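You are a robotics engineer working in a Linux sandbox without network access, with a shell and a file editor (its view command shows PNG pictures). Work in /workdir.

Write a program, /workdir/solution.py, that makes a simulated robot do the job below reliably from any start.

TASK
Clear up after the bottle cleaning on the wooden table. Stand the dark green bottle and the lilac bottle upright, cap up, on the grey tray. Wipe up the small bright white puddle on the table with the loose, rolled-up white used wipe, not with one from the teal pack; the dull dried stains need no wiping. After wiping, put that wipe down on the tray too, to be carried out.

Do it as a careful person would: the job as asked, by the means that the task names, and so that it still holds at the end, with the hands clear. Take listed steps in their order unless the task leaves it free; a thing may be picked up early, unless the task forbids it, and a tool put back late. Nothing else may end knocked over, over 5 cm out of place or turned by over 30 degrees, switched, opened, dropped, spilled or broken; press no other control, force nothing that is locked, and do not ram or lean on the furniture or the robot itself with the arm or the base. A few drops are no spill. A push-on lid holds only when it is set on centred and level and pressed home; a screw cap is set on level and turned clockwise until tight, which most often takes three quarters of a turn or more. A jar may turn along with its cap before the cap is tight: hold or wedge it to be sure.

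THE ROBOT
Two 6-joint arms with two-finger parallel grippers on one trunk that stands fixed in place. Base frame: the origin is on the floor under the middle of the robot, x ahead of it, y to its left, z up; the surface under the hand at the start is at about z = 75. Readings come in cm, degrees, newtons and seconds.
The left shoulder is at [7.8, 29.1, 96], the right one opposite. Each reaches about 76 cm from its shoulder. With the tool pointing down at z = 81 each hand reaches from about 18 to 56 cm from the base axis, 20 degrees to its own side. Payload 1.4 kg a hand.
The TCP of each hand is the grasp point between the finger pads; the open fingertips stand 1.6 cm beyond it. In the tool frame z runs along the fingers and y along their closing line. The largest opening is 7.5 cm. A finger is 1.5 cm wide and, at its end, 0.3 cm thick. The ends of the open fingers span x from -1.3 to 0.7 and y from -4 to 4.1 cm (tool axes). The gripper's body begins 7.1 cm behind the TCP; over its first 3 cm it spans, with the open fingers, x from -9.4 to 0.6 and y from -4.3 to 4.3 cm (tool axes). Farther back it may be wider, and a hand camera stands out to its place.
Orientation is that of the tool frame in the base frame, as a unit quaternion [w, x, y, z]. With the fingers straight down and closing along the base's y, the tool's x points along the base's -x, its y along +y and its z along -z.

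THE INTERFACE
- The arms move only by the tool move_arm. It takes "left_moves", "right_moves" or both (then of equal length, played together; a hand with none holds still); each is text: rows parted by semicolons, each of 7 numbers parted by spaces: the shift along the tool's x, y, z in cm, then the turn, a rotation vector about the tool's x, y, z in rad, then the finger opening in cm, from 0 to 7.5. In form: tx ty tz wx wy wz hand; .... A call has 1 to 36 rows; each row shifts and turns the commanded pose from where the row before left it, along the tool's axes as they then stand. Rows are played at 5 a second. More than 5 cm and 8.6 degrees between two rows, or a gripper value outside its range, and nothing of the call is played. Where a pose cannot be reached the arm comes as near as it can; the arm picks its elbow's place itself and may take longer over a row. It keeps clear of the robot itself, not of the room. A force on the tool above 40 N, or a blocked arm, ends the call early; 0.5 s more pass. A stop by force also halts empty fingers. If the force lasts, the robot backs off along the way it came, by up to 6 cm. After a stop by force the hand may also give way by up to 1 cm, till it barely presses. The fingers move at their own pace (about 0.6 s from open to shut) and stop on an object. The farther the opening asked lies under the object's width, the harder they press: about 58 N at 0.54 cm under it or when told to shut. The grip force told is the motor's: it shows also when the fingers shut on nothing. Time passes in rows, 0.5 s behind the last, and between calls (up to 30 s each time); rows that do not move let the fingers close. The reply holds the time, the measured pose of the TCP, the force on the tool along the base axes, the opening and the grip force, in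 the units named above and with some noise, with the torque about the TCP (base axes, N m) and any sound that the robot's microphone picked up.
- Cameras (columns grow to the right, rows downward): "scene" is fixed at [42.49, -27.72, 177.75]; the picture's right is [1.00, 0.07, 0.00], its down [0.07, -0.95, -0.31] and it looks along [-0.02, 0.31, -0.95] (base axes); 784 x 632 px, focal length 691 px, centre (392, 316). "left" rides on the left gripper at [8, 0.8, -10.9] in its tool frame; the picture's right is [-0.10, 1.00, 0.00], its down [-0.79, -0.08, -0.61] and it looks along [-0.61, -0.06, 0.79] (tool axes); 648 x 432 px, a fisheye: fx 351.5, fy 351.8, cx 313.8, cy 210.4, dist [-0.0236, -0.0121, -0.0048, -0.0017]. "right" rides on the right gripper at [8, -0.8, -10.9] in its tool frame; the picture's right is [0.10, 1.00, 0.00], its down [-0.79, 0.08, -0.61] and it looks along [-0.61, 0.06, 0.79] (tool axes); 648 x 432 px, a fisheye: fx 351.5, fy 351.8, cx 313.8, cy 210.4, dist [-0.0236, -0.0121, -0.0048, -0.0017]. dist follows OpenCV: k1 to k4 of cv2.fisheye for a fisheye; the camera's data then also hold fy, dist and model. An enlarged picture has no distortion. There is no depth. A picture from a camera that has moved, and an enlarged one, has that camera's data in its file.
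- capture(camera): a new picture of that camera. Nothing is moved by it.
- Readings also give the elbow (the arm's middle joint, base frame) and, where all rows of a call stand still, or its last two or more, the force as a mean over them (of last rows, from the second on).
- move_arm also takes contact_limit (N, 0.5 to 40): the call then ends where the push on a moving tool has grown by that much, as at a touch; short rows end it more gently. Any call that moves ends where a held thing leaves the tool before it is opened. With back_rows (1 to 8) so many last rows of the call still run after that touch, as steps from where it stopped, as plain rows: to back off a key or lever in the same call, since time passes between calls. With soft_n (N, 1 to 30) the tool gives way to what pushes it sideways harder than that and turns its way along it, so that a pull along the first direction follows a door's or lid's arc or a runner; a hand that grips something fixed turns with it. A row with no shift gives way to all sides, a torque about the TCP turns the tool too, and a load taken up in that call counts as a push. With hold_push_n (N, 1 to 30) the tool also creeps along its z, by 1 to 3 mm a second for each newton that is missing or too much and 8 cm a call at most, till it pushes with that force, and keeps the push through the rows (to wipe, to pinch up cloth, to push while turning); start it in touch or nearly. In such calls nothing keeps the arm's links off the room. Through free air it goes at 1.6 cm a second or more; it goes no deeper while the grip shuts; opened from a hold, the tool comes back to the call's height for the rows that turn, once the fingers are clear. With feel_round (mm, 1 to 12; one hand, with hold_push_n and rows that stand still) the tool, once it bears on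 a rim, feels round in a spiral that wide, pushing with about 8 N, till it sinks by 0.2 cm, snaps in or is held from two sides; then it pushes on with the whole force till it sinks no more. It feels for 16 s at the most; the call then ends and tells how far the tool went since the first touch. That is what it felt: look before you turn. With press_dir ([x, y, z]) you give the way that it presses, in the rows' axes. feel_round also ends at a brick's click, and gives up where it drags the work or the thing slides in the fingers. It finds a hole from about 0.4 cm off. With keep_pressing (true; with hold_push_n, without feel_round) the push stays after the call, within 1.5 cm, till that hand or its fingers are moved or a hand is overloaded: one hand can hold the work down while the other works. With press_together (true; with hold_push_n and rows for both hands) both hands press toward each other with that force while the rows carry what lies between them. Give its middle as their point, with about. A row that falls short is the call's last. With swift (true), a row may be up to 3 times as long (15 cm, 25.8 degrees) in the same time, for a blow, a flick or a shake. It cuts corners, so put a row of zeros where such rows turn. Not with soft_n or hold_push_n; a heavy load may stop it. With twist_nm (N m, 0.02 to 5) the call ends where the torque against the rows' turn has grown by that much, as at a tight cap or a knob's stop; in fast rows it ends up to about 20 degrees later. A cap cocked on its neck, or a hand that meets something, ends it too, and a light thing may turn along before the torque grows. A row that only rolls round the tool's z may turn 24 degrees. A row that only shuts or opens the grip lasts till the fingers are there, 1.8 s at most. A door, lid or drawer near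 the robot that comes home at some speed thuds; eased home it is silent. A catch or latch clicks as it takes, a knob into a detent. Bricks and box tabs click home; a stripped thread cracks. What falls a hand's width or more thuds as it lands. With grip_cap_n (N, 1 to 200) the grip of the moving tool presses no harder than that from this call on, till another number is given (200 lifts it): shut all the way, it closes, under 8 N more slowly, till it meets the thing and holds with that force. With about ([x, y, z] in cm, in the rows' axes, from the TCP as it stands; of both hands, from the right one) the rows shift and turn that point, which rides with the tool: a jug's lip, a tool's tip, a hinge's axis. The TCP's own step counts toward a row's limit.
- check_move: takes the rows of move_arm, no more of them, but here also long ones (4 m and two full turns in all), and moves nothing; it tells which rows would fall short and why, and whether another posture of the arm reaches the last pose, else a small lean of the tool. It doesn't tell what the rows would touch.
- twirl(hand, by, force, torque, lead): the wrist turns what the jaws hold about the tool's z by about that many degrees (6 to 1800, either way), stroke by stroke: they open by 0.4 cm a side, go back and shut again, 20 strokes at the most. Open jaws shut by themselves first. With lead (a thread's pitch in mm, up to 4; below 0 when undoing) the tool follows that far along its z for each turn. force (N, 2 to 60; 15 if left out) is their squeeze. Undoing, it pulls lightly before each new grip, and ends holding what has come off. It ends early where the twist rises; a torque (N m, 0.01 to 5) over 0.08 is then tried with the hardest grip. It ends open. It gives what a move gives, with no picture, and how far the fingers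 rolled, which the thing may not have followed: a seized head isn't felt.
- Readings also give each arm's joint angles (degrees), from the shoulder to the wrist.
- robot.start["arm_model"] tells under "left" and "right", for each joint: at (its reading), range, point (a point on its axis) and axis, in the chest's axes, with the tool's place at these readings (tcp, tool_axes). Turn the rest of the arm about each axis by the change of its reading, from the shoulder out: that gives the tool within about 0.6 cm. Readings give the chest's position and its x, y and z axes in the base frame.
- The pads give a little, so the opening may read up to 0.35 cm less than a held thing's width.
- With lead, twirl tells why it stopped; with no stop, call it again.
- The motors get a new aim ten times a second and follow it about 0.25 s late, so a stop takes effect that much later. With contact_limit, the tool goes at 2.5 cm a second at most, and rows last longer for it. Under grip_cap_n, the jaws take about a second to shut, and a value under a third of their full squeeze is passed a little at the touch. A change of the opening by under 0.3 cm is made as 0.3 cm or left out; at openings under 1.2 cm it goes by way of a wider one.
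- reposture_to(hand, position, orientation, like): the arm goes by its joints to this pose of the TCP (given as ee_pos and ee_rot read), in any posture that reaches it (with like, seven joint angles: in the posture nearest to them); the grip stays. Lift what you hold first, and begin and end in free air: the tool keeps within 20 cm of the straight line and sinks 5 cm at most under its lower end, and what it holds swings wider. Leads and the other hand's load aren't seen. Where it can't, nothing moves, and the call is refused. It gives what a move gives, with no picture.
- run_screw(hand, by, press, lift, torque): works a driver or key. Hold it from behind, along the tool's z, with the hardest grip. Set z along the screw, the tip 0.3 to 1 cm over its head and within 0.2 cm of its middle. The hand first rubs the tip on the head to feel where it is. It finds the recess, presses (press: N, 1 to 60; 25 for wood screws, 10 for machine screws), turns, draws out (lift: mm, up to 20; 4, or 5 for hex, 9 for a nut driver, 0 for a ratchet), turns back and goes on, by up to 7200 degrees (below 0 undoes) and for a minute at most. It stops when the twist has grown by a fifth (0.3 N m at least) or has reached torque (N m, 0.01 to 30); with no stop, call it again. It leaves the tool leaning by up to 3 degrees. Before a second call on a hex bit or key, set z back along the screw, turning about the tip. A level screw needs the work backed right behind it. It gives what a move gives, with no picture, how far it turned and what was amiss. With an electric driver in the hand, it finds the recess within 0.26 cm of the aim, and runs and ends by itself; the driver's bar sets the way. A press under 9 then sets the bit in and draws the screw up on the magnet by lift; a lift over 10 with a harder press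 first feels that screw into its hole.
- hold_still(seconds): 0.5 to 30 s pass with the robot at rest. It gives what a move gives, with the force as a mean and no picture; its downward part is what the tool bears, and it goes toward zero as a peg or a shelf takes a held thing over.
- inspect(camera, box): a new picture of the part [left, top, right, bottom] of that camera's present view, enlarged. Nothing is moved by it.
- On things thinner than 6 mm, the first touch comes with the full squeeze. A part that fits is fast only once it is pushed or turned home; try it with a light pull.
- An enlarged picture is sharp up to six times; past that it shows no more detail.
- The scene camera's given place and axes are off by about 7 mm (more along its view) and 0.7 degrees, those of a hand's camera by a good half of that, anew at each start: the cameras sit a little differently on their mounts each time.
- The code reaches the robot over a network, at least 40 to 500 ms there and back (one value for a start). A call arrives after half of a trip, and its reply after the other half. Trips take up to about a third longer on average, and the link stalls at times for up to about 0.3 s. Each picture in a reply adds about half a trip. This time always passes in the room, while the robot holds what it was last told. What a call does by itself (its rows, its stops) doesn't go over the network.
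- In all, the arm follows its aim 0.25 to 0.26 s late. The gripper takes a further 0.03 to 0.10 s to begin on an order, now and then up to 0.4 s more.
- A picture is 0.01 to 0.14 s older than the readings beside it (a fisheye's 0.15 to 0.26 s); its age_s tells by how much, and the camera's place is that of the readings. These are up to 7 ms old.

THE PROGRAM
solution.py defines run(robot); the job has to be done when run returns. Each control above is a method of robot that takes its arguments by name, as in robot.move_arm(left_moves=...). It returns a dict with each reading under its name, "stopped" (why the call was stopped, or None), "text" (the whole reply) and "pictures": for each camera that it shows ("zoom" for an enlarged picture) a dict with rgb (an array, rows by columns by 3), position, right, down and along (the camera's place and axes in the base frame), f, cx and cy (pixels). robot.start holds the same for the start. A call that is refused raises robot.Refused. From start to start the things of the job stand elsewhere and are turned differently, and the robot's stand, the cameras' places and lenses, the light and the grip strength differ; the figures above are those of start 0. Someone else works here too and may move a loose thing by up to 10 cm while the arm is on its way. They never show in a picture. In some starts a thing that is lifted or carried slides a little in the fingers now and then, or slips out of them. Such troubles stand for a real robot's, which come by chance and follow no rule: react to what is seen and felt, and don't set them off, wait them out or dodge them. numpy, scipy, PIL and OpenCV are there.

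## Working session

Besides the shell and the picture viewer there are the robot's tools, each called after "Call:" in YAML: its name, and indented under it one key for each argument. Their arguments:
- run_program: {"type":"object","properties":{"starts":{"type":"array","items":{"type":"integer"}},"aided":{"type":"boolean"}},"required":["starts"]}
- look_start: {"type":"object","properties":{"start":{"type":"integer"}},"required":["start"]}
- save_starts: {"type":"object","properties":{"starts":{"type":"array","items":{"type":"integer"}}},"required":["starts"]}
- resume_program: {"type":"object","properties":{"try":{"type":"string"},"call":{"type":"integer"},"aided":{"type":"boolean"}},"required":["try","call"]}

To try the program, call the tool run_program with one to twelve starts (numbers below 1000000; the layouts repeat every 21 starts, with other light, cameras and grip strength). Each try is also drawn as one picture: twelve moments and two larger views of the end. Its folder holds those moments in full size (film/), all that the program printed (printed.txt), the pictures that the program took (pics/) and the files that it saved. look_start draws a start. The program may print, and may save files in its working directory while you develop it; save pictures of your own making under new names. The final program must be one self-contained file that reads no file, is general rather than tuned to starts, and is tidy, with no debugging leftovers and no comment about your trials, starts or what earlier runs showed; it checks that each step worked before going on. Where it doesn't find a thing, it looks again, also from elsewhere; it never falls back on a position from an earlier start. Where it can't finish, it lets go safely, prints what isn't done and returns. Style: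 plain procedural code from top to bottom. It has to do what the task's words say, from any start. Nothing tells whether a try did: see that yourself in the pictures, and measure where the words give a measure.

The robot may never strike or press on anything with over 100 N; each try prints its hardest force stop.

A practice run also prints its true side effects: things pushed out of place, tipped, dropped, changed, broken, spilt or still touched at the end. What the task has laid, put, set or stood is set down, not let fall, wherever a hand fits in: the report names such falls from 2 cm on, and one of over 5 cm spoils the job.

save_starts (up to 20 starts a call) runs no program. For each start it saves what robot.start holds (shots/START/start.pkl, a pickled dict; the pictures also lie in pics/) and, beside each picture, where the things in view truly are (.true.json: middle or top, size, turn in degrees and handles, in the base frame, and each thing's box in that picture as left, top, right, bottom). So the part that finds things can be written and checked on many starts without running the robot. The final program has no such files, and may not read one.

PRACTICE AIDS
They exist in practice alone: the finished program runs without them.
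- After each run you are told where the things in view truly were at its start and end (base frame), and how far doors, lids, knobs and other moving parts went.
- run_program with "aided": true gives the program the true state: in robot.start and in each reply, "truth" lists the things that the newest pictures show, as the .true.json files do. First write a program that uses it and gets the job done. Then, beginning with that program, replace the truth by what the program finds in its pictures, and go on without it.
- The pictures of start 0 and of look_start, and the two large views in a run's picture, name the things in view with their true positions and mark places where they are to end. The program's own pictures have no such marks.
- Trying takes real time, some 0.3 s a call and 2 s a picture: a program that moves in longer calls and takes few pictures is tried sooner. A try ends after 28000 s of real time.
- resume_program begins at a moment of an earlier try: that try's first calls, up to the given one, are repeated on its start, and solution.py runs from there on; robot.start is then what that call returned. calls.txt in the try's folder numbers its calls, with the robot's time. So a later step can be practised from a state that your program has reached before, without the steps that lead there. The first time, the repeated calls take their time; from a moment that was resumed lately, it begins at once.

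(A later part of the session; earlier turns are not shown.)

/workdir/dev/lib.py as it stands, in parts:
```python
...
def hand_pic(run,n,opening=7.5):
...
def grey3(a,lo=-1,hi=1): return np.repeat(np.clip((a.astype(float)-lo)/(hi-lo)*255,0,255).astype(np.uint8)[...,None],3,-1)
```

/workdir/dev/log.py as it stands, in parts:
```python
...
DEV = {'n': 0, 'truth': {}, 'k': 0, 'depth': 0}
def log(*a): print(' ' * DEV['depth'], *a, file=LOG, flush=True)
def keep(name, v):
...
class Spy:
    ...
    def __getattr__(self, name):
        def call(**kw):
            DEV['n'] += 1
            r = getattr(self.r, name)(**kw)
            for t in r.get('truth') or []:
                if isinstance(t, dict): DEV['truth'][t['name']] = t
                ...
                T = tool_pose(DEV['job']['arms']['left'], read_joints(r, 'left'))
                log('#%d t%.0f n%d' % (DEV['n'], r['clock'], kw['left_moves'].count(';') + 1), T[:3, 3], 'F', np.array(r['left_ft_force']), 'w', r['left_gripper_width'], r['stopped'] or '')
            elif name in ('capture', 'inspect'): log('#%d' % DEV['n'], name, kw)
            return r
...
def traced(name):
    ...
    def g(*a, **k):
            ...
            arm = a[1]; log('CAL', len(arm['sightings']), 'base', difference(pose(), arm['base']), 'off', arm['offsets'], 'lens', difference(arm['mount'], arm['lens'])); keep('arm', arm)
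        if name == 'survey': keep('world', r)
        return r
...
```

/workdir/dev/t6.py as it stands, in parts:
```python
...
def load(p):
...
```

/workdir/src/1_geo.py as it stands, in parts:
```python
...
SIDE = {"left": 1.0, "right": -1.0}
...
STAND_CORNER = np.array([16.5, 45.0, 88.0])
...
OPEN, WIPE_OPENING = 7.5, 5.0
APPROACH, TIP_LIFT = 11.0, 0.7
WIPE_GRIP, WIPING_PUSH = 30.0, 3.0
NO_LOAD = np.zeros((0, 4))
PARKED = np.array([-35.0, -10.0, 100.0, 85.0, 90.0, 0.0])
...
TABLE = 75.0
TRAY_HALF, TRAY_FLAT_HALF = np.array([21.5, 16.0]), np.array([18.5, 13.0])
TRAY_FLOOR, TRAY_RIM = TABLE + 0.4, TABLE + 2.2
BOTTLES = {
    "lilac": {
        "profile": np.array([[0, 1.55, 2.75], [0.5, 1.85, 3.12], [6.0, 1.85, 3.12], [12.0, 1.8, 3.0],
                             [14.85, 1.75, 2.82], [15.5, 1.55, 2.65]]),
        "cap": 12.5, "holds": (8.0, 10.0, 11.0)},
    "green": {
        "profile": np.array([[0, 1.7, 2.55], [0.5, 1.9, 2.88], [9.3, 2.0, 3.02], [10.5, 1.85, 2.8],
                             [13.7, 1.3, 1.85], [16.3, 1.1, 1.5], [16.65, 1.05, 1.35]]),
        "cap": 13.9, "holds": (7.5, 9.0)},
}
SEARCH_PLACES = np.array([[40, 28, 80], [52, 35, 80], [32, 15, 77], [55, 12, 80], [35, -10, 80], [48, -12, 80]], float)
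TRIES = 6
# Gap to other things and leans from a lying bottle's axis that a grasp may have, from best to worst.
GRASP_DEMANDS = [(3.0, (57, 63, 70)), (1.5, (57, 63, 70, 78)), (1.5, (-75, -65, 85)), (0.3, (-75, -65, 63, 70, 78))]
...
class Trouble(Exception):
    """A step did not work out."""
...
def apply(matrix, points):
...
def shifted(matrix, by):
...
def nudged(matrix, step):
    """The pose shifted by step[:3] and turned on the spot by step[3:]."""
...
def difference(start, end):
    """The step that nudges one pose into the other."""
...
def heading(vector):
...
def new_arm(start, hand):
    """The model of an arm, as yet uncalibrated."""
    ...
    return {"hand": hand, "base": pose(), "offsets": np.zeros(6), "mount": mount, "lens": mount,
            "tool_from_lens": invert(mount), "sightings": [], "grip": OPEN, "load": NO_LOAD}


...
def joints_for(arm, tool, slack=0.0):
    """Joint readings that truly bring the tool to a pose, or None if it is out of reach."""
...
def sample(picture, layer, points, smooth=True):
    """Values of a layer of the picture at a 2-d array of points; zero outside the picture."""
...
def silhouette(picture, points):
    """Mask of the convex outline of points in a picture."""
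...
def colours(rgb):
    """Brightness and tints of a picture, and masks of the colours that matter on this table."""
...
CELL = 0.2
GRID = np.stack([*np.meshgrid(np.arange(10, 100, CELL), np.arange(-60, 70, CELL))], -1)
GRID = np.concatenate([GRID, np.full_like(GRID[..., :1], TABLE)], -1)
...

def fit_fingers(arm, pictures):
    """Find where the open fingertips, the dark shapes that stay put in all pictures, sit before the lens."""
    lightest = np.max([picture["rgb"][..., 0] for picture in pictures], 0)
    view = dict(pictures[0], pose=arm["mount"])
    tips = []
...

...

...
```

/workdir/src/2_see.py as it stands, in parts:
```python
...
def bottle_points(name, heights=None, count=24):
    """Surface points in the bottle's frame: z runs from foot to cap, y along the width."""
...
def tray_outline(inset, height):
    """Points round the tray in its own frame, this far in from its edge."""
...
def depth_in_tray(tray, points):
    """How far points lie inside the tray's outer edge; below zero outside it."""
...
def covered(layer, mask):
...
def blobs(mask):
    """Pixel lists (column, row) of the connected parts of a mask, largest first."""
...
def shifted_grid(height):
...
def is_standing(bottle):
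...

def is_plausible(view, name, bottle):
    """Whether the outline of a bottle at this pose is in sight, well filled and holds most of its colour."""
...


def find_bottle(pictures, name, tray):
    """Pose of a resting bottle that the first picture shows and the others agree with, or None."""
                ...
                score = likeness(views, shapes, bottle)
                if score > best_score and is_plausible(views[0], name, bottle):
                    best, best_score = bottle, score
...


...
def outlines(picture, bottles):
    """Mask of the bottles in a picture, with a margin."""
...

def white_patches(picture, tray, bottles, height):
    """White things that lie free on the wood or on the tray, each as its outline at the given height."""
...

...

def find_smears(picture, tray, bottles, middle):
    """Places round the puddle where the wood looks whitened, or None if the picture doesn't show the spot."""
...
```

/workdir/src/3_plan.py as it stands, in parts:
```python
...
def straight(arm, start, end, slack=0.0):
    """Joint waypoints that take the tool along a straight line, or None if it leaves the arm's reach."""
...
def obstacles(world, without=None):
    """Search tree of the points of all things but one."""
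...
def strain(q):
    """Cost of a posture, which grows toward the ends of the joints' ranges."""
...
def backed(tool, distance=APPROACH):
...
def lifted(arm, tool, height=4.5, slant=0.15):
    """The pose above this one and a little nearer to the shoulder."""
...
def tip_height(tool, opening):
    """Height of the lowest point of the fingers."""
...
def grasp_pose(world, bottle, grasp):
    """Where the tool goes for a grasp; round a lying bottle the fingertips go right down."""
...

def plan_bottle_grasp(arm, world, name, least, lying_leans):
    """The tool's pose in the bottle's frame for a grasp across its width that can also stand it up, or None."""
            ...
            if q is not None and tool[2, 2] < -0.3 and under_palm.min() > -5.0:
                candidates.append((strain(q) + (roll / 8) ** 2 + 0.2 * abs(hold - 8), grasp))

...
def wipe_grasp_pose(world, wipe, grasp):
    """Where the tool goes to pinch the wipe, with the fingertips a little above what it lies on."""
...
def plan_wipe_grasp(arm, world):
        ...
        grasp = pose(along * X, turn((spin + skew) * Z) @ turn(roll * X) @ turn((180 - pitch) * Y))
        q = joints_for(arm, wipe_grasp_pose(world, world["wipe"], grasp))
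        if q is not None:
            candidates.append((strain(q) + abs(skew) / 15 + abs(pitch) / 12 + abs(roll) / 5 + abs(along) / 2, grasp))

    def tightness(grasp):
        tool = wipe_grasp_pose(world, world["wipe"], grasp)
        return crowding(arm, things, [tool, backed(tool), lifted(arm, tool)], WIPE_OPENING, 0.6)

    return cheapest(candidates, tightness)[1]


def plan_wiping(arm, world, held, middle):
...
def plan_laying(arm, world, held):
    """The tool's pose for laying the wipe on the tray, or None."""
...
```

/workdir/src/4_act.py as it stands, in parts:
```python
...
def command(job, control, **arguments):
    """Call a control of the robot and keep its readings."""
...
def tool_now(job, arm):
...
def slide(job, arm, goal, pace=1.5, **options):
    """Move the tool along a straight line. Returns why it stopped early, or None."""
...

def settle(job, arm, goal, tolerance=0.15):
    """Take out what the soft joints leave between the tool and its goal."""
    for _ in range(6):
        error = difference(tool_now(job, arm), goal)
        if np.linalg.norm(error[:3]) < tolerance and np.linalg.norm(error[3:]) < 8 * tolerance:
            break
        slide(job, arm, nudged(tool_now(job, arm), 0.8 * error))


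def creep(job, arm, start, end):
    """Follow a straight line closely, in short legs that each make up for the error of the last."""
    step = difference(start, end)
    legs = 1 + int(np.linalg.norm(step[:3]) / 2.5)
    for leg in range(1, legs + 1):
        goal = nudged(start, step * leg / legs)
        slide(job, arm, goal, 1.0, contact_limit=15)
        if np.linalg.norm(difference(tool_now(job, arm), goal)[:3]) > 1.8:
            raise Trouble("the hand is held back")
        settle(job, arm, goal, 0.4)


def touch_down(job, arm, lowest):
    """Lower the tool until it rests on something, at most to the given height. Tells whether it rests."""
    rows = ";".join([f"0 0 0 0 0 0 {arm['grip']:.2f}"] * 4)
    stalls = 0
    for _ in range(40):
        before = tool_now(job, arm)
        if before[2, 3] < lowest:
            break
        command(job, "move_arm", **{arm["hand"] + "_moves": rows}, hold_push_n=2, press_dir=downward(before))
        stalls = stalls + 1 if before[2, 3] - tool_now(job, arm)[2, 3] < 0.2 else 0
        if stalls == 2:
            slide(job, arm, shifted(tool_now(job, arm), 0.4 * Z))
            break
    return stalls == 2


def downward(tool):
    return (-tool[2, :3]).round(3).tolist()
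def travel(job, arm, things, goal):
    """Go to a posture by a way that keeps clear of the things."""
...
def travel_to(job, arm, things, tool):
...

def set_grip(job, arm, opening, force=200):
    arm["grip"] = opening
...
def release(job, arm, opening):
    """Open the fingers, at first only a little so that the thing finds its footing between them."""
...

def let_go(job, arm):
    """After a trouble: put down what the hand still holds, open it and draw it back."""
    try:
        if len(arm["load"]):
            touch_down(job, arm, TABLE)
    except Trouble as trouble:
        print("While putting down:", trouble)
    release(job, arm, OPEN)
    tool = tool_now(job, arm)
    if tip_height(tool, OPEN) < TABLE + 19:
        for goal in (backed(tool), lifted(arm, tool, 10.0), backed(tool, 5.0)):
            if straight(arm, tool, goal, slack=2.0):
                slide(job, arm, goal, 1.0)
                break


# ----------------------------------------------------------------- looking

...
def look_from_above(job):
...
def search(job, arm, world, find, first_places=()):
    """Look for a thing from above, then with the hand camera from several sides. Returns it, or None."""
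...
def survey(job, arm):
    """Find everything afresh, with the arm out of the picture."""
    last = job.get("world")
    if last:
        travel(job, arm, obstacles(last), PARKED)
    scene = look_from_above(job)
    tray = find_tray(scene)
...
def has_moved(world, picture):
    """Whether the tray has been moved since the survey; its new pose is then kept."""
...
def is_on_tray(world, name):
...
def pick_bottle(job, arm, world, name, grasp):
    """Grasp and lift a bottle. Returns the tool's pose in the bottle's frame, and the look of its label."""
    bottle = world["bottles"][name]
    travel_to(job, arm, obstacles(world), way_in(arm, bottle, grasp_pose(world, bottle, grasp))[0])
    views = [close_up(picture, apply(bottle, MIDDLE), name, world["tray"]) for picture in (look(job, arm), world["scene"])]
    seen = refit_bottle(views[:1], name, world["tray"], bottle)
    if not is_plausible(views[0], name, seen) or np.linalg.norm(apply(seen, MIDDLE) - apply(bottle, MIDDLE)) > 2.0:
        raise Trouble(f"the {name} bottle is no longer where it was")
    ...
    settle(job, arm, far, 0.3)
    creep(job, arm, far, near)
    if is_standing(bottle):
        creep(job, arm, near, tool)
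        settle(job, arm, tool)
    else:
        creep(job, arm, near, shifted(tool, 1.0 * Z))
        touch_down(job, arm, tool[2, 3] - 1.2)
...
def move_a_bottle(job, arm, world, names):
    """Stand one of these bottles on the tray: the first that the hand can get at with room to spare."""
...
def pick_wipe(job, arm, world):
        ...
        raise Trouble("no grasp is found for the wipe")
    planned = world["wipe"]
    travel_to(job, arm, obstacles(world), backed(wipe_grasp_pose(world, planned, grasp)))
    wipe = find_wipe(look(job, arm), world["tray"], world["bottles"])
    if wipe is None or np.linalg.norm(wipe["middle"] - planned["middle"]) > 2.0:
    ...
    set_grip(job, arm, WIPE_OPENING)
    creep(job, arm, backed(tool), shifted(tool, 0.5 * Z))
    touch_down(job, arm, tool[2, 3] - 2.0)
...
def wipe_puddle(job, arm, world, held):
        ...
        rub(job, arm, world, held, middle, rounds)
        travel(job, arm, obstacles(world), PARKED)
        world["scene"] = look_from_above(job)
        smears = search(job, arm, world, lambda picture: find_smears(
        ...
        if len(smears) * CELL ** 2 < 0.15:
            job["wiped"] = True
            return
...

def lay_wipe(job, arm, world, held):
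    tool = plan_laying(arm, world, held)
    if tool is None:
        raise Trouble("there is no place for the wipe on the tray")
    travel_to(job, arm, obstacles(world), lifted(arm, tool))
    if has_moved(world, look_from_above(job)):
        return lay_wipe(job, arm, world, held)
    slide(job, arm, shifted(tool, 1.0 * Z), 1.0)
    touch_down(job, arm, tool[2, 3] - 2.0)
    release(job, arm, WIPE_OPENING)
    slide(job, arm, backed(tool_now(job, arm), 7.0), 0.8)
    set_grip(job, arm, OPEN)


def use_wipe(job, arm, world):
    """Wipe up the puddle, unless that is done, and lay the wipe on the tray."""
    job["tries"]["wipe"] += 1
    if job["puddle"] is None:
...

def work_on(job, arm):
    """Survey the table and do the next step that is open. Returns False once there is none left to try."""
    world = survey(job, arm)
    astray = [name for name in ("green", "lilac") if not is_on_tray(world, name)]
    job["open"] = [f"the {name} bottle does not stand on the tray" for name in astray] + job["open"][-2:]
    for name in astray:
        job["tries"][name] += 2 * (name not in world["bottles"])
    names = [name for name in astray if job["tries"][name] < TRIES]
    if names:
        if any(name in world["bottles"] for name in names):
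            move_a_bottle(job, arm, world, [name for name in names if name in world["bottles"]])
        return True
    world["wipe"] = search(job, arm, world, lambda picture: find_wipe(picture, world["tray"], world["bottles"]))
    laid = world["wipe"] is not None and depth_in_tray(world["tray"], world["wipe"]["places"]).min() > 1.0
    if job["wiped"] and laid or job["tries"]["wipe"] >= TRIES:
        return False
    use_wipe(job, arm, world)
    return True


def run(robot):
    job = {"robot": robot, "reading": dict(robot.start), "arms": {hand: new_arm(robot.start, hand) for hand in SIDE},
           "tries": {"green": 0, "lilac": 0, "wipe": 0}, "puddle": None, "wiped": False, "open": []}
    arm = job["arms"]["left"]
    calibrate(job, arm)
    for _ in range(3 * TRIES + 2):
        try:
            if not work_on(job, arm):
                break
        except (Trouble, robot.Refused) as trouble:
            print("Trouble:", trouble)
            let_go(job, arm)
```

View /workdir/runs/013_start2/film.png

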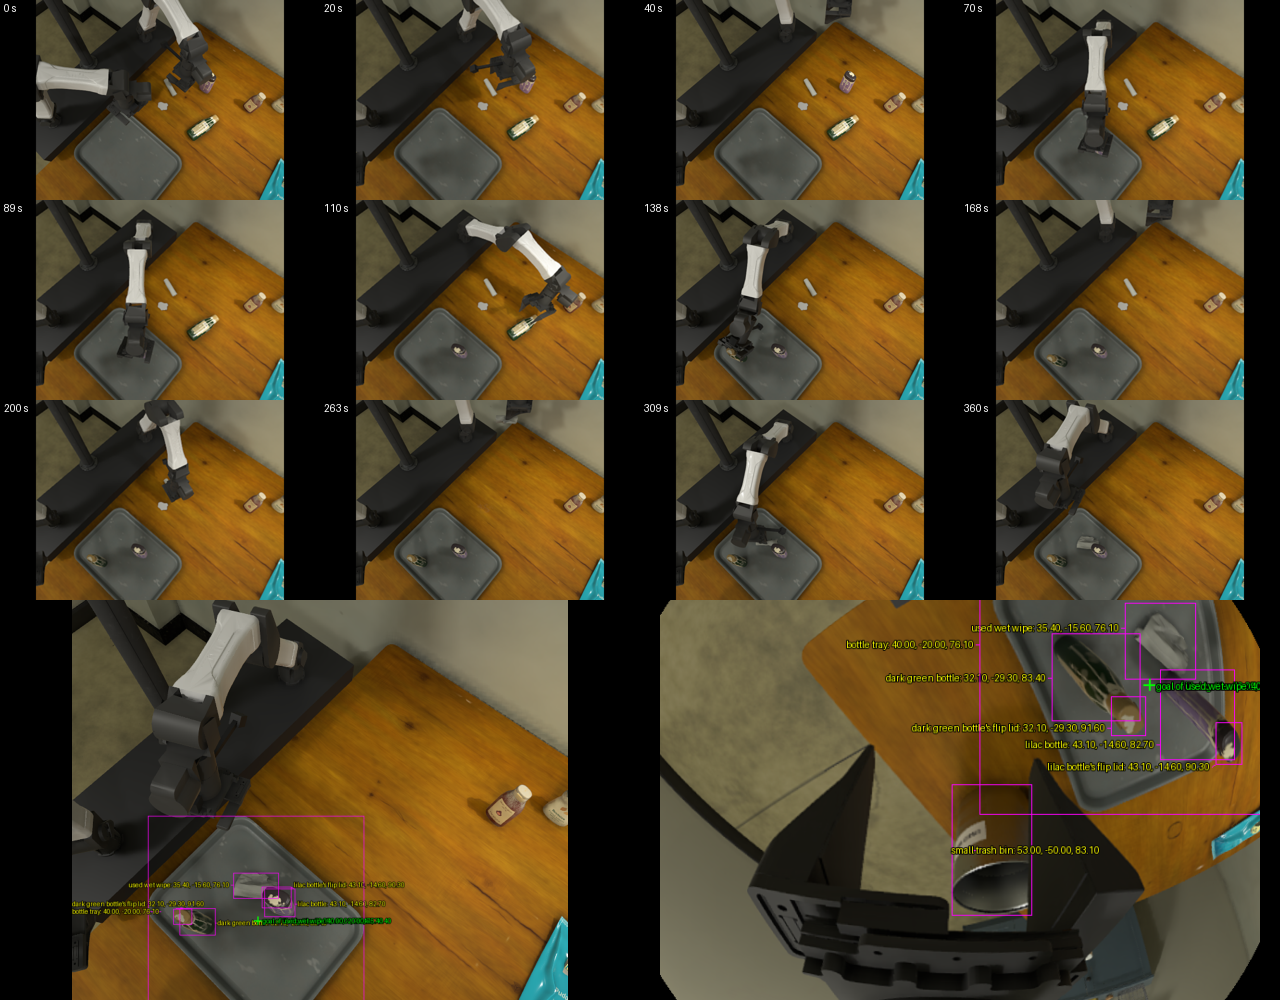

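```bash
cd /workdir && cat > dev/t15.py <<'EOF'
exec(open('/workdir/dev/lib.py').read())
tiles=[]
for s in (0,1,2,3):
    run='runs/013_start%d'%s
    W=pickle.load(open(sorted(glob.glob(run+'/*world.pkl'))[-1],'rb'))
    ns=[int(os.path.basename(f)[:3]) for f in sorted(glob.glob(run+'/pics/*_left.png'))][-2:]
    row=[]
    for picture in [W['scene']]+[hand_pic(run,n)[0] for n in ns][-1:]:
        tray,bottles=W['tray'],W['bottles']
        masks, level = colours(picture["rgb"]), shifted_grid(TABLE+1.2)
        visible = picture["clear"] * (1 - outlines(picture, bottles))
        over_tray = silhouette(picture, apply(tray, np.vstack([tray_outline(-0.8, TRAY_RIM), tray_outline(1.0, TABLE)])))
        seen, grey, wood, over_tray = (sample(picture, visible * np.uint8(mask), level, smooth=False) for mask in (1, masks["grey"], masks["wood"], over_tray))
        bright = sample(picture, masks["bright"], level)
        usual = np.median(bright[over_tray > 0]) if over_tray.any() else 0
        shading = cv2.medianBlur(np.where(over_tray, bright, usual).astype(np.uint8), 65)
        ratio=np.where(over_tray,np.log((bright+1)/(shading+1.)),0)
        i,j=int((tray[1,3]+60)/CELL),int((tray[0,3]-10)/CELL); sl=np.s_[i-125:i+125,max(j-125,0):max(j-125,0)+250]
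        w=(ratio>0.1).astype(np.uint8)
        w2=cv2.morphologyEx(cv2.morphologyEx(w,cv2.MORPH_CLOSE,np.ones((3,3),np.uint8)),cv2.MORPH_OPEN,np.ones((7,7),np.uint8))
        row+=[sample(picture,picture['rgb'],level)[sl][...,::-1],grey3(ratio[sl],-.3,.3),grey3(w[sl]+w2[sl],0,2)]
    tiles.append(np.hstack(row))
cv2.imwrite('dev/t.png',np.vstack(tiles))
EOF
python3 dev/t15.py
```

```text
(no output)
```

View /workdir/dev/t.png

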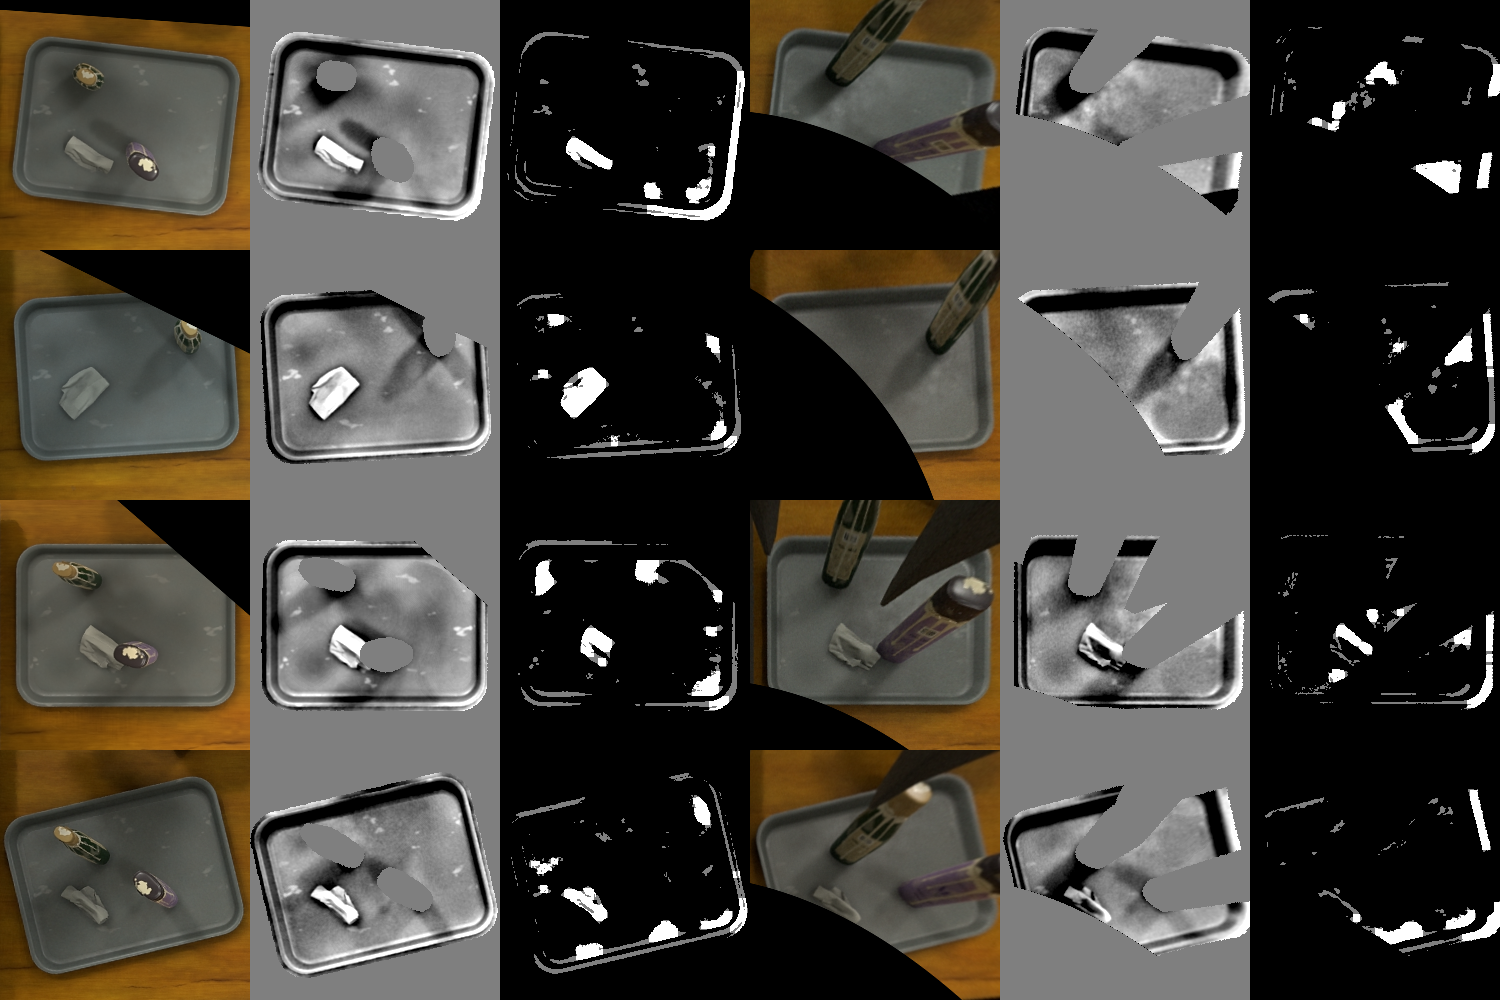

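```bash
cd /workdir && cat > dev/t15.py <<'EOF'
exec(open('/workdir/dev/lib.py').read())
tiles=[]
for s in (0,1,2,3):
    run='runs/013_start%d'%s
    W=pickle.load(open(sorted(glob.glob(run+'/*world.pkl'))[-1],'rb'))
    ns=[int(os.path.basename(f)[:3]) for f in sorted(glob.glob(run+'/pics/*_left.png'))][-2:]
    row=[]
    for picture in [W['scene']]+[hand_pic(run,n)[0] for n in ns][-1:]:
        tray,bottles=W['tray'],W['bottles']
        masks, level = colours(picture["rgb"]), shifted_grid(TRAY_FLOOR+0.5)
        visible = picture["clear"] * (1 - outlines(picture, bottles))
        floor = silhouette(picture, apply(tray, tray_outline(3.6, TRAY_FLOOR)))
        seen = cv2.erode(sample(picture, visible*floor, level, smooth=False),np.ones((3,3),np.uint8))
        shade = np.log(sample(picture, masks["bright"], level)+5)
        e=cv2.morphologyEx(shade,cv2.MORPH_GRADIENT,np.ones((3,3),np.uint8))*seen
        i,j=int((tray[1,3]+60)/CELL),int((tray[0,3]-10)/CELL); sl=np.s_[i-125:i+125,max(j-125,0):max(j-125,0)+250]
        w=(e>0.13).astype(np.uint8)
        w2=cv2.morphologyEx(cv2.morphologyEx(w,cv2.MORPH_CLOSE,cv2.getStructuringElement(cv2.MORPH_ELLIPSE,(21,21))),cv2.MORPH_OPEN,np.ones((7,7),np.uint8))
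        row+=[sample(picture,picture['rgb'],level)[sl][...,::-1],grey3(e[sl],0,.3),grey3(w[sl]+w2[sl],0,2)]
    tiles.append(np.hstack(row))
cv2.imwrite('dev/t.png',np.vstack(tiles))
EOF
python3 dev/t15.py
```

```text
(no output)
```

View /workdir/dev/t.png

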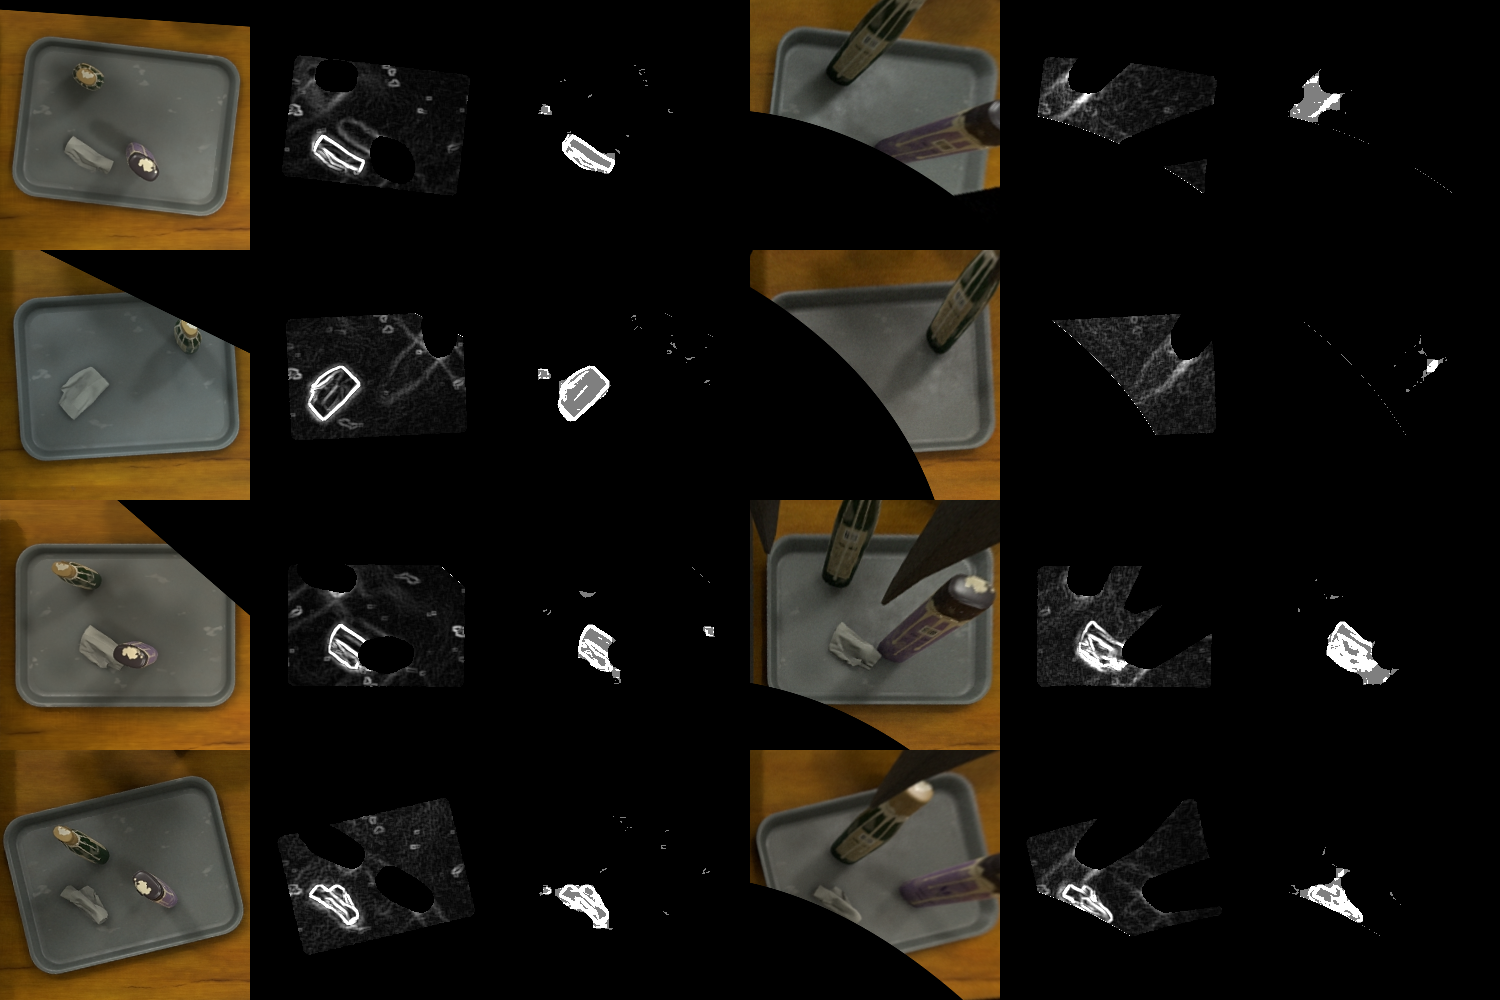

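```bash
cd /workdir && python3 - <<'EOF'
import re
def sub(path, old, new):
    s=open(path).read(); assert s.count(old)==1,(path,old[:60],s.count(old)); open(path,'w').write(s.replace(old,new))
def between(path, start, end, new):
    s=open(path).read(); i=s.index(start); j=s.index(end,i) if end else len(s); open(path,'w').write(s[:i]+new+s[j:])
P='src/2_see.py'
between(P,'def is_plausible(','def find_bottle(','''def is_filled(view, name, bottle):
    """Whether the outline of a bottle at this pose is in sight and filled by something."""
    inside = silhouette(view, apply(bottle, bottle_points(name)))
    in_sight = covered(view["clear"], inside)
    return in_sight > 0.4 * cv2.countNonZero(inside) and covered(view["like"], inside) > 0.45 * in_sight


def is_painted(view, name, bottle):
    """Whether the outline of a bottle at this pose holds most of what has the bottle's colour."""
    inside = silhouette(view, apply(bottle, bottle_points(name)))
    return covered(view["paint"], inside) > max(0.04 * covered(view["clear"], inside), 0.7 * view["paint"].sum())


''')
sub(P,'if score > best_score and is_plausible(views[0], name, bottle):','if score > best_score and is_filled(views[0], name, bottle) and is_painted(views[0], name, bottle):')
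between(P,'def white_patches(','def find_smears(','''def disc(size):
    return cv2.getStructuringElement(cv2.MORPH_ELLIPSE, (size, size))


def measure(places):
    """Middle, direction and size of a patch of grid places."""
    spreads, axes = np.linalg.eigh(np.cov(places[:, :2].T))
    return {"middle": places.mean(0), "yaw": heading(axes[:, 1]), "places": places[::7],
            "width": np.sqrt(12 * spreads[0]), "length": np.sqrt(12 * spreads[1]), "area": len(places) * CELL ** 2}


def ring_round(cells):
    """Mask on the table grid of the near surroundings of these cells."""
    hull = cv2.fillConvexPoly(np.zeros(GRID.shape[:2], np.uint8), cv2.convexHull(cells), 1)
    return cv2.dilate(hull, disc(17)) - cv2.dilate(hull, disc(7))


def white_patches(picture, tray, bottles, height):
    """White things that lie free on the wood, each as its outline at the given height."""
    masks, level = colours(picture["rgb"]), shifted_grid(height)
    over_tray = silhouette(picture, apply(tray, np.vstack([tray_outline(-0.8, TRAY_RIM), tray_outline(1.0, TABLE)])))
    visible = picture["clear"] * (1 - outlines(picture, bottles)) * (1 - over_tray)
    seen, white, wood = (sample(picture, visible * np.uint8(mask), level, smooth=False)
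                         for mask in (1, masks["grey"], masks["wood"]))
    white = cv2.morphologyEx(white * (GRID[..., 0] > STAND_CORNER[0] - 2), cv2.MORPH_OPEN, np.ones((5, 5), np.uint8))
    patches = []
    for cells in blobs(cv2.morphologyEx(white, cv2.MORPH_CLOSE, np.ones((3, 3), np.uint8))):
        ring = ring_round(cells)
        if len(cells) * CELL ** 2 > 4 and cv2.mean(seen, ring)[0] > 0.65 and covered(wood, ring) > 0.75 * covered(seen, ring):
            patches.append(measure(level[cells[:, 1], cells[:, 0]]))
    return [patch for patch in patches if np.linalg.norm(patch["middle"][:2]) < 75]


def creased_patches(picture, tray, bottles):
    """Things on the tray's floor that stand out by sharp edges and are no shadows; a wet wipe is as grey as the tray."""
    level = shifted_grid(TRAY_FLOOR + 0.8)
    floor = silhouette(picture, apply(tray, tray_outline(3.6, TRAY_FLOOR)))
    seen = sample(picture, picture["clear"] * (1 - outlines(picture, bottles)) * floor, level, smooth=False)
    seen = cv2.erode(seen, disc(5))
    shade = np.log(sample(picture, colours(picture["rgb"])["bright"], level) + 5)
    edges = seen * (cv2.morphologyEx(shade, cv2.MORPH_GRADIENT, np.ones((3, 3), np.uint8)) > 0.16)
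    creased = cv2.morphologyEx(cv2.morphologyEx(edges, cv2.MORPH_CLOSE, disc(25)), cv2.MORPH_OPEN, disc(9))
    return [measure(level[cells[:, 1], cells[:, 0]]) for cells in blobs(creased) if len(cells) * CELL ** 2 > 14
            and np.percentile(shade[cells[:, 1], cells[:, 0]], 75) > cv2.mean(shade, ring_round(cells) * seen)[0] + 0.08]


def find_wipe(picture, tray, bottles):
    """The patch on the table or the tray that is most like the wipe, or None."""
    patches = [patch for patch in white_patches(picture, tray, bottles, TABLE + 1.2)
               if 7 < patch["length"] < 16 and 1.3 < patch["width"] < 10]
    return min(patches + creased_patches(picture, tray, bottles), default=None,
               key=lambda patch: abs(patch["length"] - 10) + abs(patch["width"] - 2.8))


def find_puddle(picture, tray, bottles):
    """The white patch on the table that is most like a small puddle, or None."""
    patches = [patch for patch in white_patches(picture, tray, bottles, TABLE)
               if 2 < patch["width"] and patch["length"] < 7]
    return max(patches, key=lambda patch: patch["area"], default=None)


''')
P='src/3_plan.py'
sub(P,'def plan_bottle_grasp(arm, world, name, least, lying_leans):','''def repeats(tool, tried):
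    """How many of the tool poses tried before are much like this one."""
    steps = [difference(tool, other) for other in tried]
    return sum(np.linalg.norm(step[:3]) < 4 and np.linalg.norm(step[3:]) < 14 for step in steps)


def plan_bottle_grasp(arm, world, name, least, lying_leans):''')
sub(P,'candidates.append((strain(q) + (roll / 8) ** 2 + 0.2 * abs(hold - 8), grasp))','''cost = (roll / 8) ** 2 + 0.2 * abs(hold - 8) + 0.8 * repeats(tool, arm["tried"])
                candidates.append((strain(q) + cost, grasp))''')
sub(P,'''        q = joints_for(arm, wipe_grasp_pose(world, world["wipe"], grasp))
        if q is not None:
            candidates.append((strain(q) + abs(skew) / 15 + abs(pitch) / 12 + abs(roll) / 5 + abs(along) / 2, grasp))
''','''        tool = wipe_grasp_pose(world, world["wipe"], grasp)
        q = joints_for(arm, tool)
        if q is not None:
            cost = abs(skew) / 15 + abs(pitch) / 12 + abs(roll) / 5 + abs(along) / 2 + 0.8 * repeats(tool, arm["tried"])
            candidates.append((strain(q) + cost, grasp))
''')
sub('src/1_geo.py','"sightings": [], "grip": OPEN, "load": NO_LOAD}','"sightings": [], "tried": [], "grip": OPEN, "load": NO_LOAD}')
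P='src/4_act.py'
between(P,'def settle(','def downward(','''def settle(job, arm, goal, tolerance=0.15):
    """Take out what the soft joints leave between the tool and its goal."""
    for attempt in range(6):
        error = difference(tool_now(job, arm), goal)
        if np.linalg.norm(error[:3]) < tolerance and np.linalg.norm(error[3:]) < 8 * tolerance:
            break
        if attempt >= 3 and np.linalg.norm(error[:3]) > 1.3:
            raise Trouble("the hand is held back")
        slide(job, arm, nudged(tool_now(job, arm), 0.8 * error))


def creep(job, arm, start, end, **options):
    """Follow a straight line closely, in short legs that each make up for the error of the last."""
    step = difference(start, end)
    legs = 1 + int(np.linalg.norm(step[:3]) / 2.5)
    for leg in range(1, legs + 1):
        goal = nudged(start, step * leg / legs)
        if all(slide(job, arm, goal, 1.0, **options) for _ in range(3)):
            raise Trouble("the hand has met something")
        settle(job, arm, goal, 0.4)


def touch_down(job, arm, lowest):
    """Lower the tool until it rests on something, at most to the given height, and take the push off again."""
    rows = ";".join([f"0 0 0 0 0 0 {arm['grip']:.2f}"] * 4)
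    heights = [tool_now(job, arm)[2, 3]]
    while len(heights) < 3 or heights[-3] - heights[-1] > 0.3:
        if heights[-1] < lowest:
            return
        command(job, "move_arm", **{arm["hand"] + "_moves": rows}, hold_push_n=2, press_dir=downward(tool_now(job, arm)))
        heights.append(tool_now(job, arm)[2, 3])
    for _ in range(5):
        slide(job, arm, shifted(tool_now(job, arm), 0.4 * Z))
        if tool_now(job, arm)[2, 3] > heights[-1] + 0.08:
            break


''')
between(P,'def let_go(','# ----------------------------------------------------------------- looking','''def let_go(job, arm):
    """After a trouble: put down what the hand still holds, open it and draw it back and up."""
    if len(arm["load"]):
        touch_down(job, arm, TABLE)
    if arm["grip"] < OPEN:
        release(job, arm, OPEN)
    for way_out in (backed, lambda tool, distance: lifted(arm, tool, distance)):
        tool = tool_now(job, arm)
        goals = [way_out(tool, distance) for distance in (APPROACH, 7.0, 4.0)]
        goals = [goal for goal in goals if straight(arm, tool, goal, slack=2.0)]
        if goals and tip_height(tool, OPEN) < TABLE + 19:
            slide(job, arm, goals[0], 1.0)


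''')
sub(P,'if not is_plausible(views[0], name, seen)','if not is_filled(views[0], name, seen)')
sub(P,'''    bottle = world["bottles"][name]
    travel_to(''','''    bottle = world["bottles"][name]
    arm["tried"].append(grasp_pose(world, bottle, grasp))
    travel_to(''')
sub(P,'''    creep(job, arm, far, near)
    if is_standing(bottle):
        creep(job, arm, near, tool)''','''    creep(job, arm, far, near, contact_limit=TOUCH)
    if is_standing(bottle):
        creep(job, arm, near, tool, contact_limit=TOUCH)''')
sub(P,'creep(job, arm, near, shifted(tool, 1.0 * Z))','creep(job, arm, near, shifted(tool, 1.0 * Z), contact_limit=TOUCH)')
sub(P,'creep(job, arm, backed(tool), shifted(tool, 0.5 * Z))','creep(job, arm, backed(tool), shifted(tool, 0.5 * Z), contact_limit=TOUCH)')
sub(P,'''    planned = world["wipe"]
''','''    planned = world["wipe"]
    arm["tried"].append(wipe_grasp_pose(world, planned, grasp))
''')
sub('src/1_geo.py','WIPE_GRIP, WIPING_PUSH = 30.0, 3.0','WIPE_GRIP, WIPING_PUSH, TOUCH = 30.0, 3.0, 15.0')
between(P,'def lay_wipe(','def use_wipe(','''def lay_wipe(job, arm, world, held):
    """Carry the wipe to the tray and let go of it on the tray's floor."""
    for _ in range(3):
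        tool = plan_laying(arm, world, held)
        if tool is None:
            raise Trouble("there is no place for the wipe on the tray")
        travel_to(job, arm, obstacles(world), lifted(arm, tool))
        if not has_moved(world, look_from_above(job)):
            break
    slide(job, arm, shifted(tool, 1.0 * Z), 1.0)
    touch_down(job, arm, tool[2, 3] - 2.0)
    release(job, arm, WIPE_OPENING)
    slide(job, arm, backed(tool_now(job, arm), 7.0), 0.8)
    set_grip(job, arm, OPEN)


''')
between(P,'def work_on(',None,'''def work_on(job, arm):
    """Survey the table and do the next step that is open. Returns False once there is none left to try."""
    world = survey(job, arm)
    for name in BOTTLES:
        job["done"][name] = is_on_tray(world, name)
        job["tries"][name] += 2 * (name not in world["bottles"])
    names = [name for name in BOTTLES if not job["done"][name] and job["tries"][name] < TRIES]
    if any(name in world["bottles"] for name in names):
        move_a_bottle(job, arm, world, [name for name in names if name in world["bottles"]])
    if names:
        return True
    world["wipe"] = search(job, arm, world, lambda picture: find_wipe(picture, world["tray"], world["bottles"]))
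    job["done"]["wipe"] = bool(world["wipe"]) and depth_in_tray(world["tray"], world["wipe"]["places"]).min() > 1.0
    job["tries"]["wipe"] += 2 * (world["wipe"] is None)
    if job["done"]["puddle"] and job["done"]["wipe"] or job["tries"]["wipe"] >= TRIES:
        return False
    use_wipe(job, arm, world)
    return True


def attempt(job, arm, step):
    """What a step returns, or None after a trouble, which is printed."""
    try:
        return step(job, arm)
    except (Trouble, job["robot"].Refused) as trouble:
        print("Trouble:", trouble)
        return None


def run(robot):
    job = {"robot": robot, "reading": dict(robot.start), "arms": {hand: new_arm(robot.start, hand) for hand in SIDE},
           "world": None, "puddle": None, "tries": dict.fromkeys(LACKS, 0), "done": dict.fromkeys(LACKS, False)}
    arm = job["arms"]["left"]
    if attempt(job, arm, calibrate) or attempt(job, arm, calibrate):
        for _ in range(3 * TRIES + 2):
            more = attempt(job, arm, work_on)
            if more is None:
                attempt(job, arm, let_go)
            elif not more:
                break
        attempt(job, arm, park)
    lacks = [lack for part, lack in LACKS.items() if not job["done"][part]]
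    print("Not done: " + "; ".join(lacks) + "." if lacks else "The job is done.")
''')
s=open(P).read().replace('job["wiped"]','job["done"]["puddle"]'); open(P,'w').write(s)
sub(P,'''    last = job.get("world")
    if last:
        travel(job, arm, obstacles(last), PARKED)
''','''    last = job["world"]
    park(job, arm)
''')
sub(P,'''def set_grip(''','''def park(job, arm):
    """Take the arm out of the scene camera's view of the table."""
    if job["world"]:
        travel(job, arm, obstacles(job["world"]), PARKED)


def set_grip(''')
sub(P,'''        travel(job, arm, obstacles(world), PARKED)
        world["scene"]''','''        park(job, arm)
        world["scene"]''')
sub(P,'''    fit_fingers(arm, pictures)
''','''    fit_fingers(arm, pictures)
    return True
''')
P='src/1_geo.py'
between(P,'BOTTLES = {','SEARCH_PLACES','''BOTTLES = {
    "green": {
        "profile": np.array([[0, 1.7, 2.55], [0.5, 1.9, 2.88], [9.3, 2.0, 3.02], [10.5, 1.85, 2.8],
                             [13.7, 1.3, 1.85], [16.3, 1.1, 1.5], [16.65, 1.05, 1.35]]),
        "cap": 13.9, "holds": (7.5, 9.0)},
    "lilac": {
        "profile": np.array([[0, 1.55, 2.75], [0.5, 1.85, 3.12], [6.0, 1.85, 3.12], [12.0, 1.8, 3.0],
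                             [14.85, 1.75, 2.82], [15.5, 1.55, 2.65]]),
        "cap": 12.5, "holds": (8.0, 10.0, 11.0)},
}
LACKS = {"green": "the green bottle does not stand on the tray", "lilac": "the lilac bottle does not stand on the tray",
         "puddle": "the puddle is not wiped up", "wipe": "the wipe does not lie on the tray"}
''')
sub(P,'TRAY_HALF, TRAY_FLAT_HALF = np.array([21.5, 16.0]), np.array([18.5, 13.0])','TRAY_HALF = np.array([21.5, 16.0])')
P='dev/log.py'
sub(P,"r['stopped'] or '')","r['stopped'] or '')\n                if 'hold_push_n' in kw and not DEV.get('told'): DEV['told'] = 1; log(r['text'])")
sub(P,"if name == 'survey': keep('world', r)","if name == 'survey': keep('world', r); log('TRUE', [(k[:9], v['centre'], v.get('tilt')) for k, v in DEV['truth'].items() if k in ('dark green bottle', 'lilac bottle', 'used wet wipe')])")
EOF
cat > dev/t16.py <<'EOF'
exec(open('/workdir/dev/lib.py').read())
for run in sys.argv[1:]:
    for f in sorted(glob.glob(run+'/*world.pkl')):
        W=pickle.load(open(f,'rb')); w=find_wipe(W['scene'],W['tray'],W['bottles']); p=find_puddle(W['scene'],W['tray'],W['bottles'])
        print(f[5:],*['None' if v is None else '%s %.1fx%.1f'%(v['middle'],v['length'],v['width']) for v in (w,p)],len(creased_patches(W['scene'],W['tray'],W['bottles'])))
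EOF
python3 dev/t16.py runs/013_start0 runs/013_start2 runs/013_start3; python3 dev/t16.py runs/013_start1 | tail -2; cat dev/t8.py
```

```text
013_start0/02_world.pkl [30.9  19.39 76.2 ] 10.1x2.6 [34.61  9.41 75.  ] 4.7x3.8 0
013_start0/05_world.pkl [30.9  19.39 76.2 ] 10.1x2.6 [34.61  9.41 75.  ] 4.7x3.8 0
013_start0/08_world.pkl [30.9  19.39 76.2 ] 10.1x2.6 [34.61  9.42 75.  ] 4.7x3.8 0
013_start0/09_world.pkl [ 36.68 -12.14  76.2 ] 10.4x4.3 None 1
013_start2/02_world.pkl [30.71 20.97 76.2 ] 10.5x2.6 [34.44 10.79 75.  ] 4.7x3.7 0
013_start2/05_world.pkl [30.71 20.97 76.2 ] 10.5x2.6 [34.44 10.79 75.  ] 4.7x3.7 0
013_start2/08_world.pkl [30.71 20.97 76.2 ] 10.5x2.6 [34.43 10.78 75.  ] 4.7x3.7 0
013_start2/09_world.pkl [ 33.07 -15.34  76.2 ] 7.8x5.4 None 1
013_start3/02_world.pkl [31.15 30.16 76.2 ] 10.7x2.6 [34.87 20.01 75.  ] 4.7x3.7 0
013_start3/05_world.pkl [31.15 30.16 76.2 ] 10.7x2.6 [34.86 20.   75.  ] 4.7x3.7 0
013_start3/08_world.pkl [31.14 30.16 76.2 ] 10.7x2.6 [34.86 20.01 75.  ] 4.7x3.7 0
013_start3/09_world.pkl [34.08 -1.91 76.2 ] 10.9x4.7 None 1
013_start3/10_world.pkl [34.07 -1.91 76.2 ] 10.8x4.8 None 1
013_start3/11_world.pkl [34.06 -1.89 76.2 ] 11.0x4.8 None 1
013_start1/16_world.pkl [32.4  -4.94 76.2 ] 10.3x6.9 None 1
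013_start1/17_world.pkl [32.4  -4.93 76.2 ] 10.3x6.9 None 1
import sys,time,json,pickle; sys.path.insert(0,'.')
from solution import *
np.set_printoptions(suppress=True,precision=1,linewidth=200)
tiles=[]
for s in map(int,sys.argv[1:]) if len(sys.argv)>1 else range(21):
    st=pickle.load(open(f'shots/{s}/start.pkl','rb'))
    sph=np.vstack([arm_spheres(new_arm(st,h),read_joints(st,h),7.5) for h in SIDE])
    pic=scene_picture(st['pictures']['scene'],sph)
    T={t['name']:t for t in json.load(open(f'shots/{s}/pics/000_scene.true.json'))['things']}
    t0=time.time(); tray=find_tray(pic); t=T['bottle tray']; o=f'{s:2d} '
    bottles={}
    for n,tn in (('green','dark green bottle'),('lilac','lilac bottle')):
        B=find_bottle([pic],n,tray); t=T.get(tn)
        if B is None: o+=f' {n} NONE'; continue
        bottles[n]=B
        c=apply(B,[0,0,8 if n=='green' else 7.3])
        yaw=(heading(B[:,1])-t['yaw']+90)%180-90
        o+=f' | {n} {"S" if is_standing(B) else "L%.0f"%heading(B[:,2])} {(c-t["centre"])[:2]} {yaw:.0f}'
    W=find_wipe(pic,tray,bottles); P=find_puddle(pic,tray,bottles)
    for n,w in (('wipe',W),('pud',P)):
        o+=f' | {n} '+('NONE' if w is None else f'{w["middle"][:2]} {w["length"]:.1f}x{w["width"]:.1f}')
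    if P: o+=' d%.0f'%depth_in_tray(tray,P['middle'])
    C=find_clutter(pic,tray,bottles,[w for w in (W,P) if w])
    print(o,'%.1fs'%(time.time()-t0))
    im=(pic['rgb'][...,::-1]*(0.5+0.5*pic['clear'][...,None])).astype(np.uint8).copy()
    for p,(u,v) in zip(C,project(pic,C*[1,1,0]+[0,0,75])): cv2.circle(im,(int(u),int(v)),2,(255,int((p[2]-75)*13),int((p[2]-75)*13)),-1)
    cv2.putText(im,str(s),(5,30),0,1,(0,255,255),2)
    tiles.append(cv2.resize(im,(392,316),interpolation=cv2.INTER_AREA))
while len(tiles)%5: tiles.append(0*tiles[0])
cv2.imwrite('dev/t.png',np.vstack([np.hstack(tiles[i:i+5]) for i in range(0,len(tiles),5)]))
```

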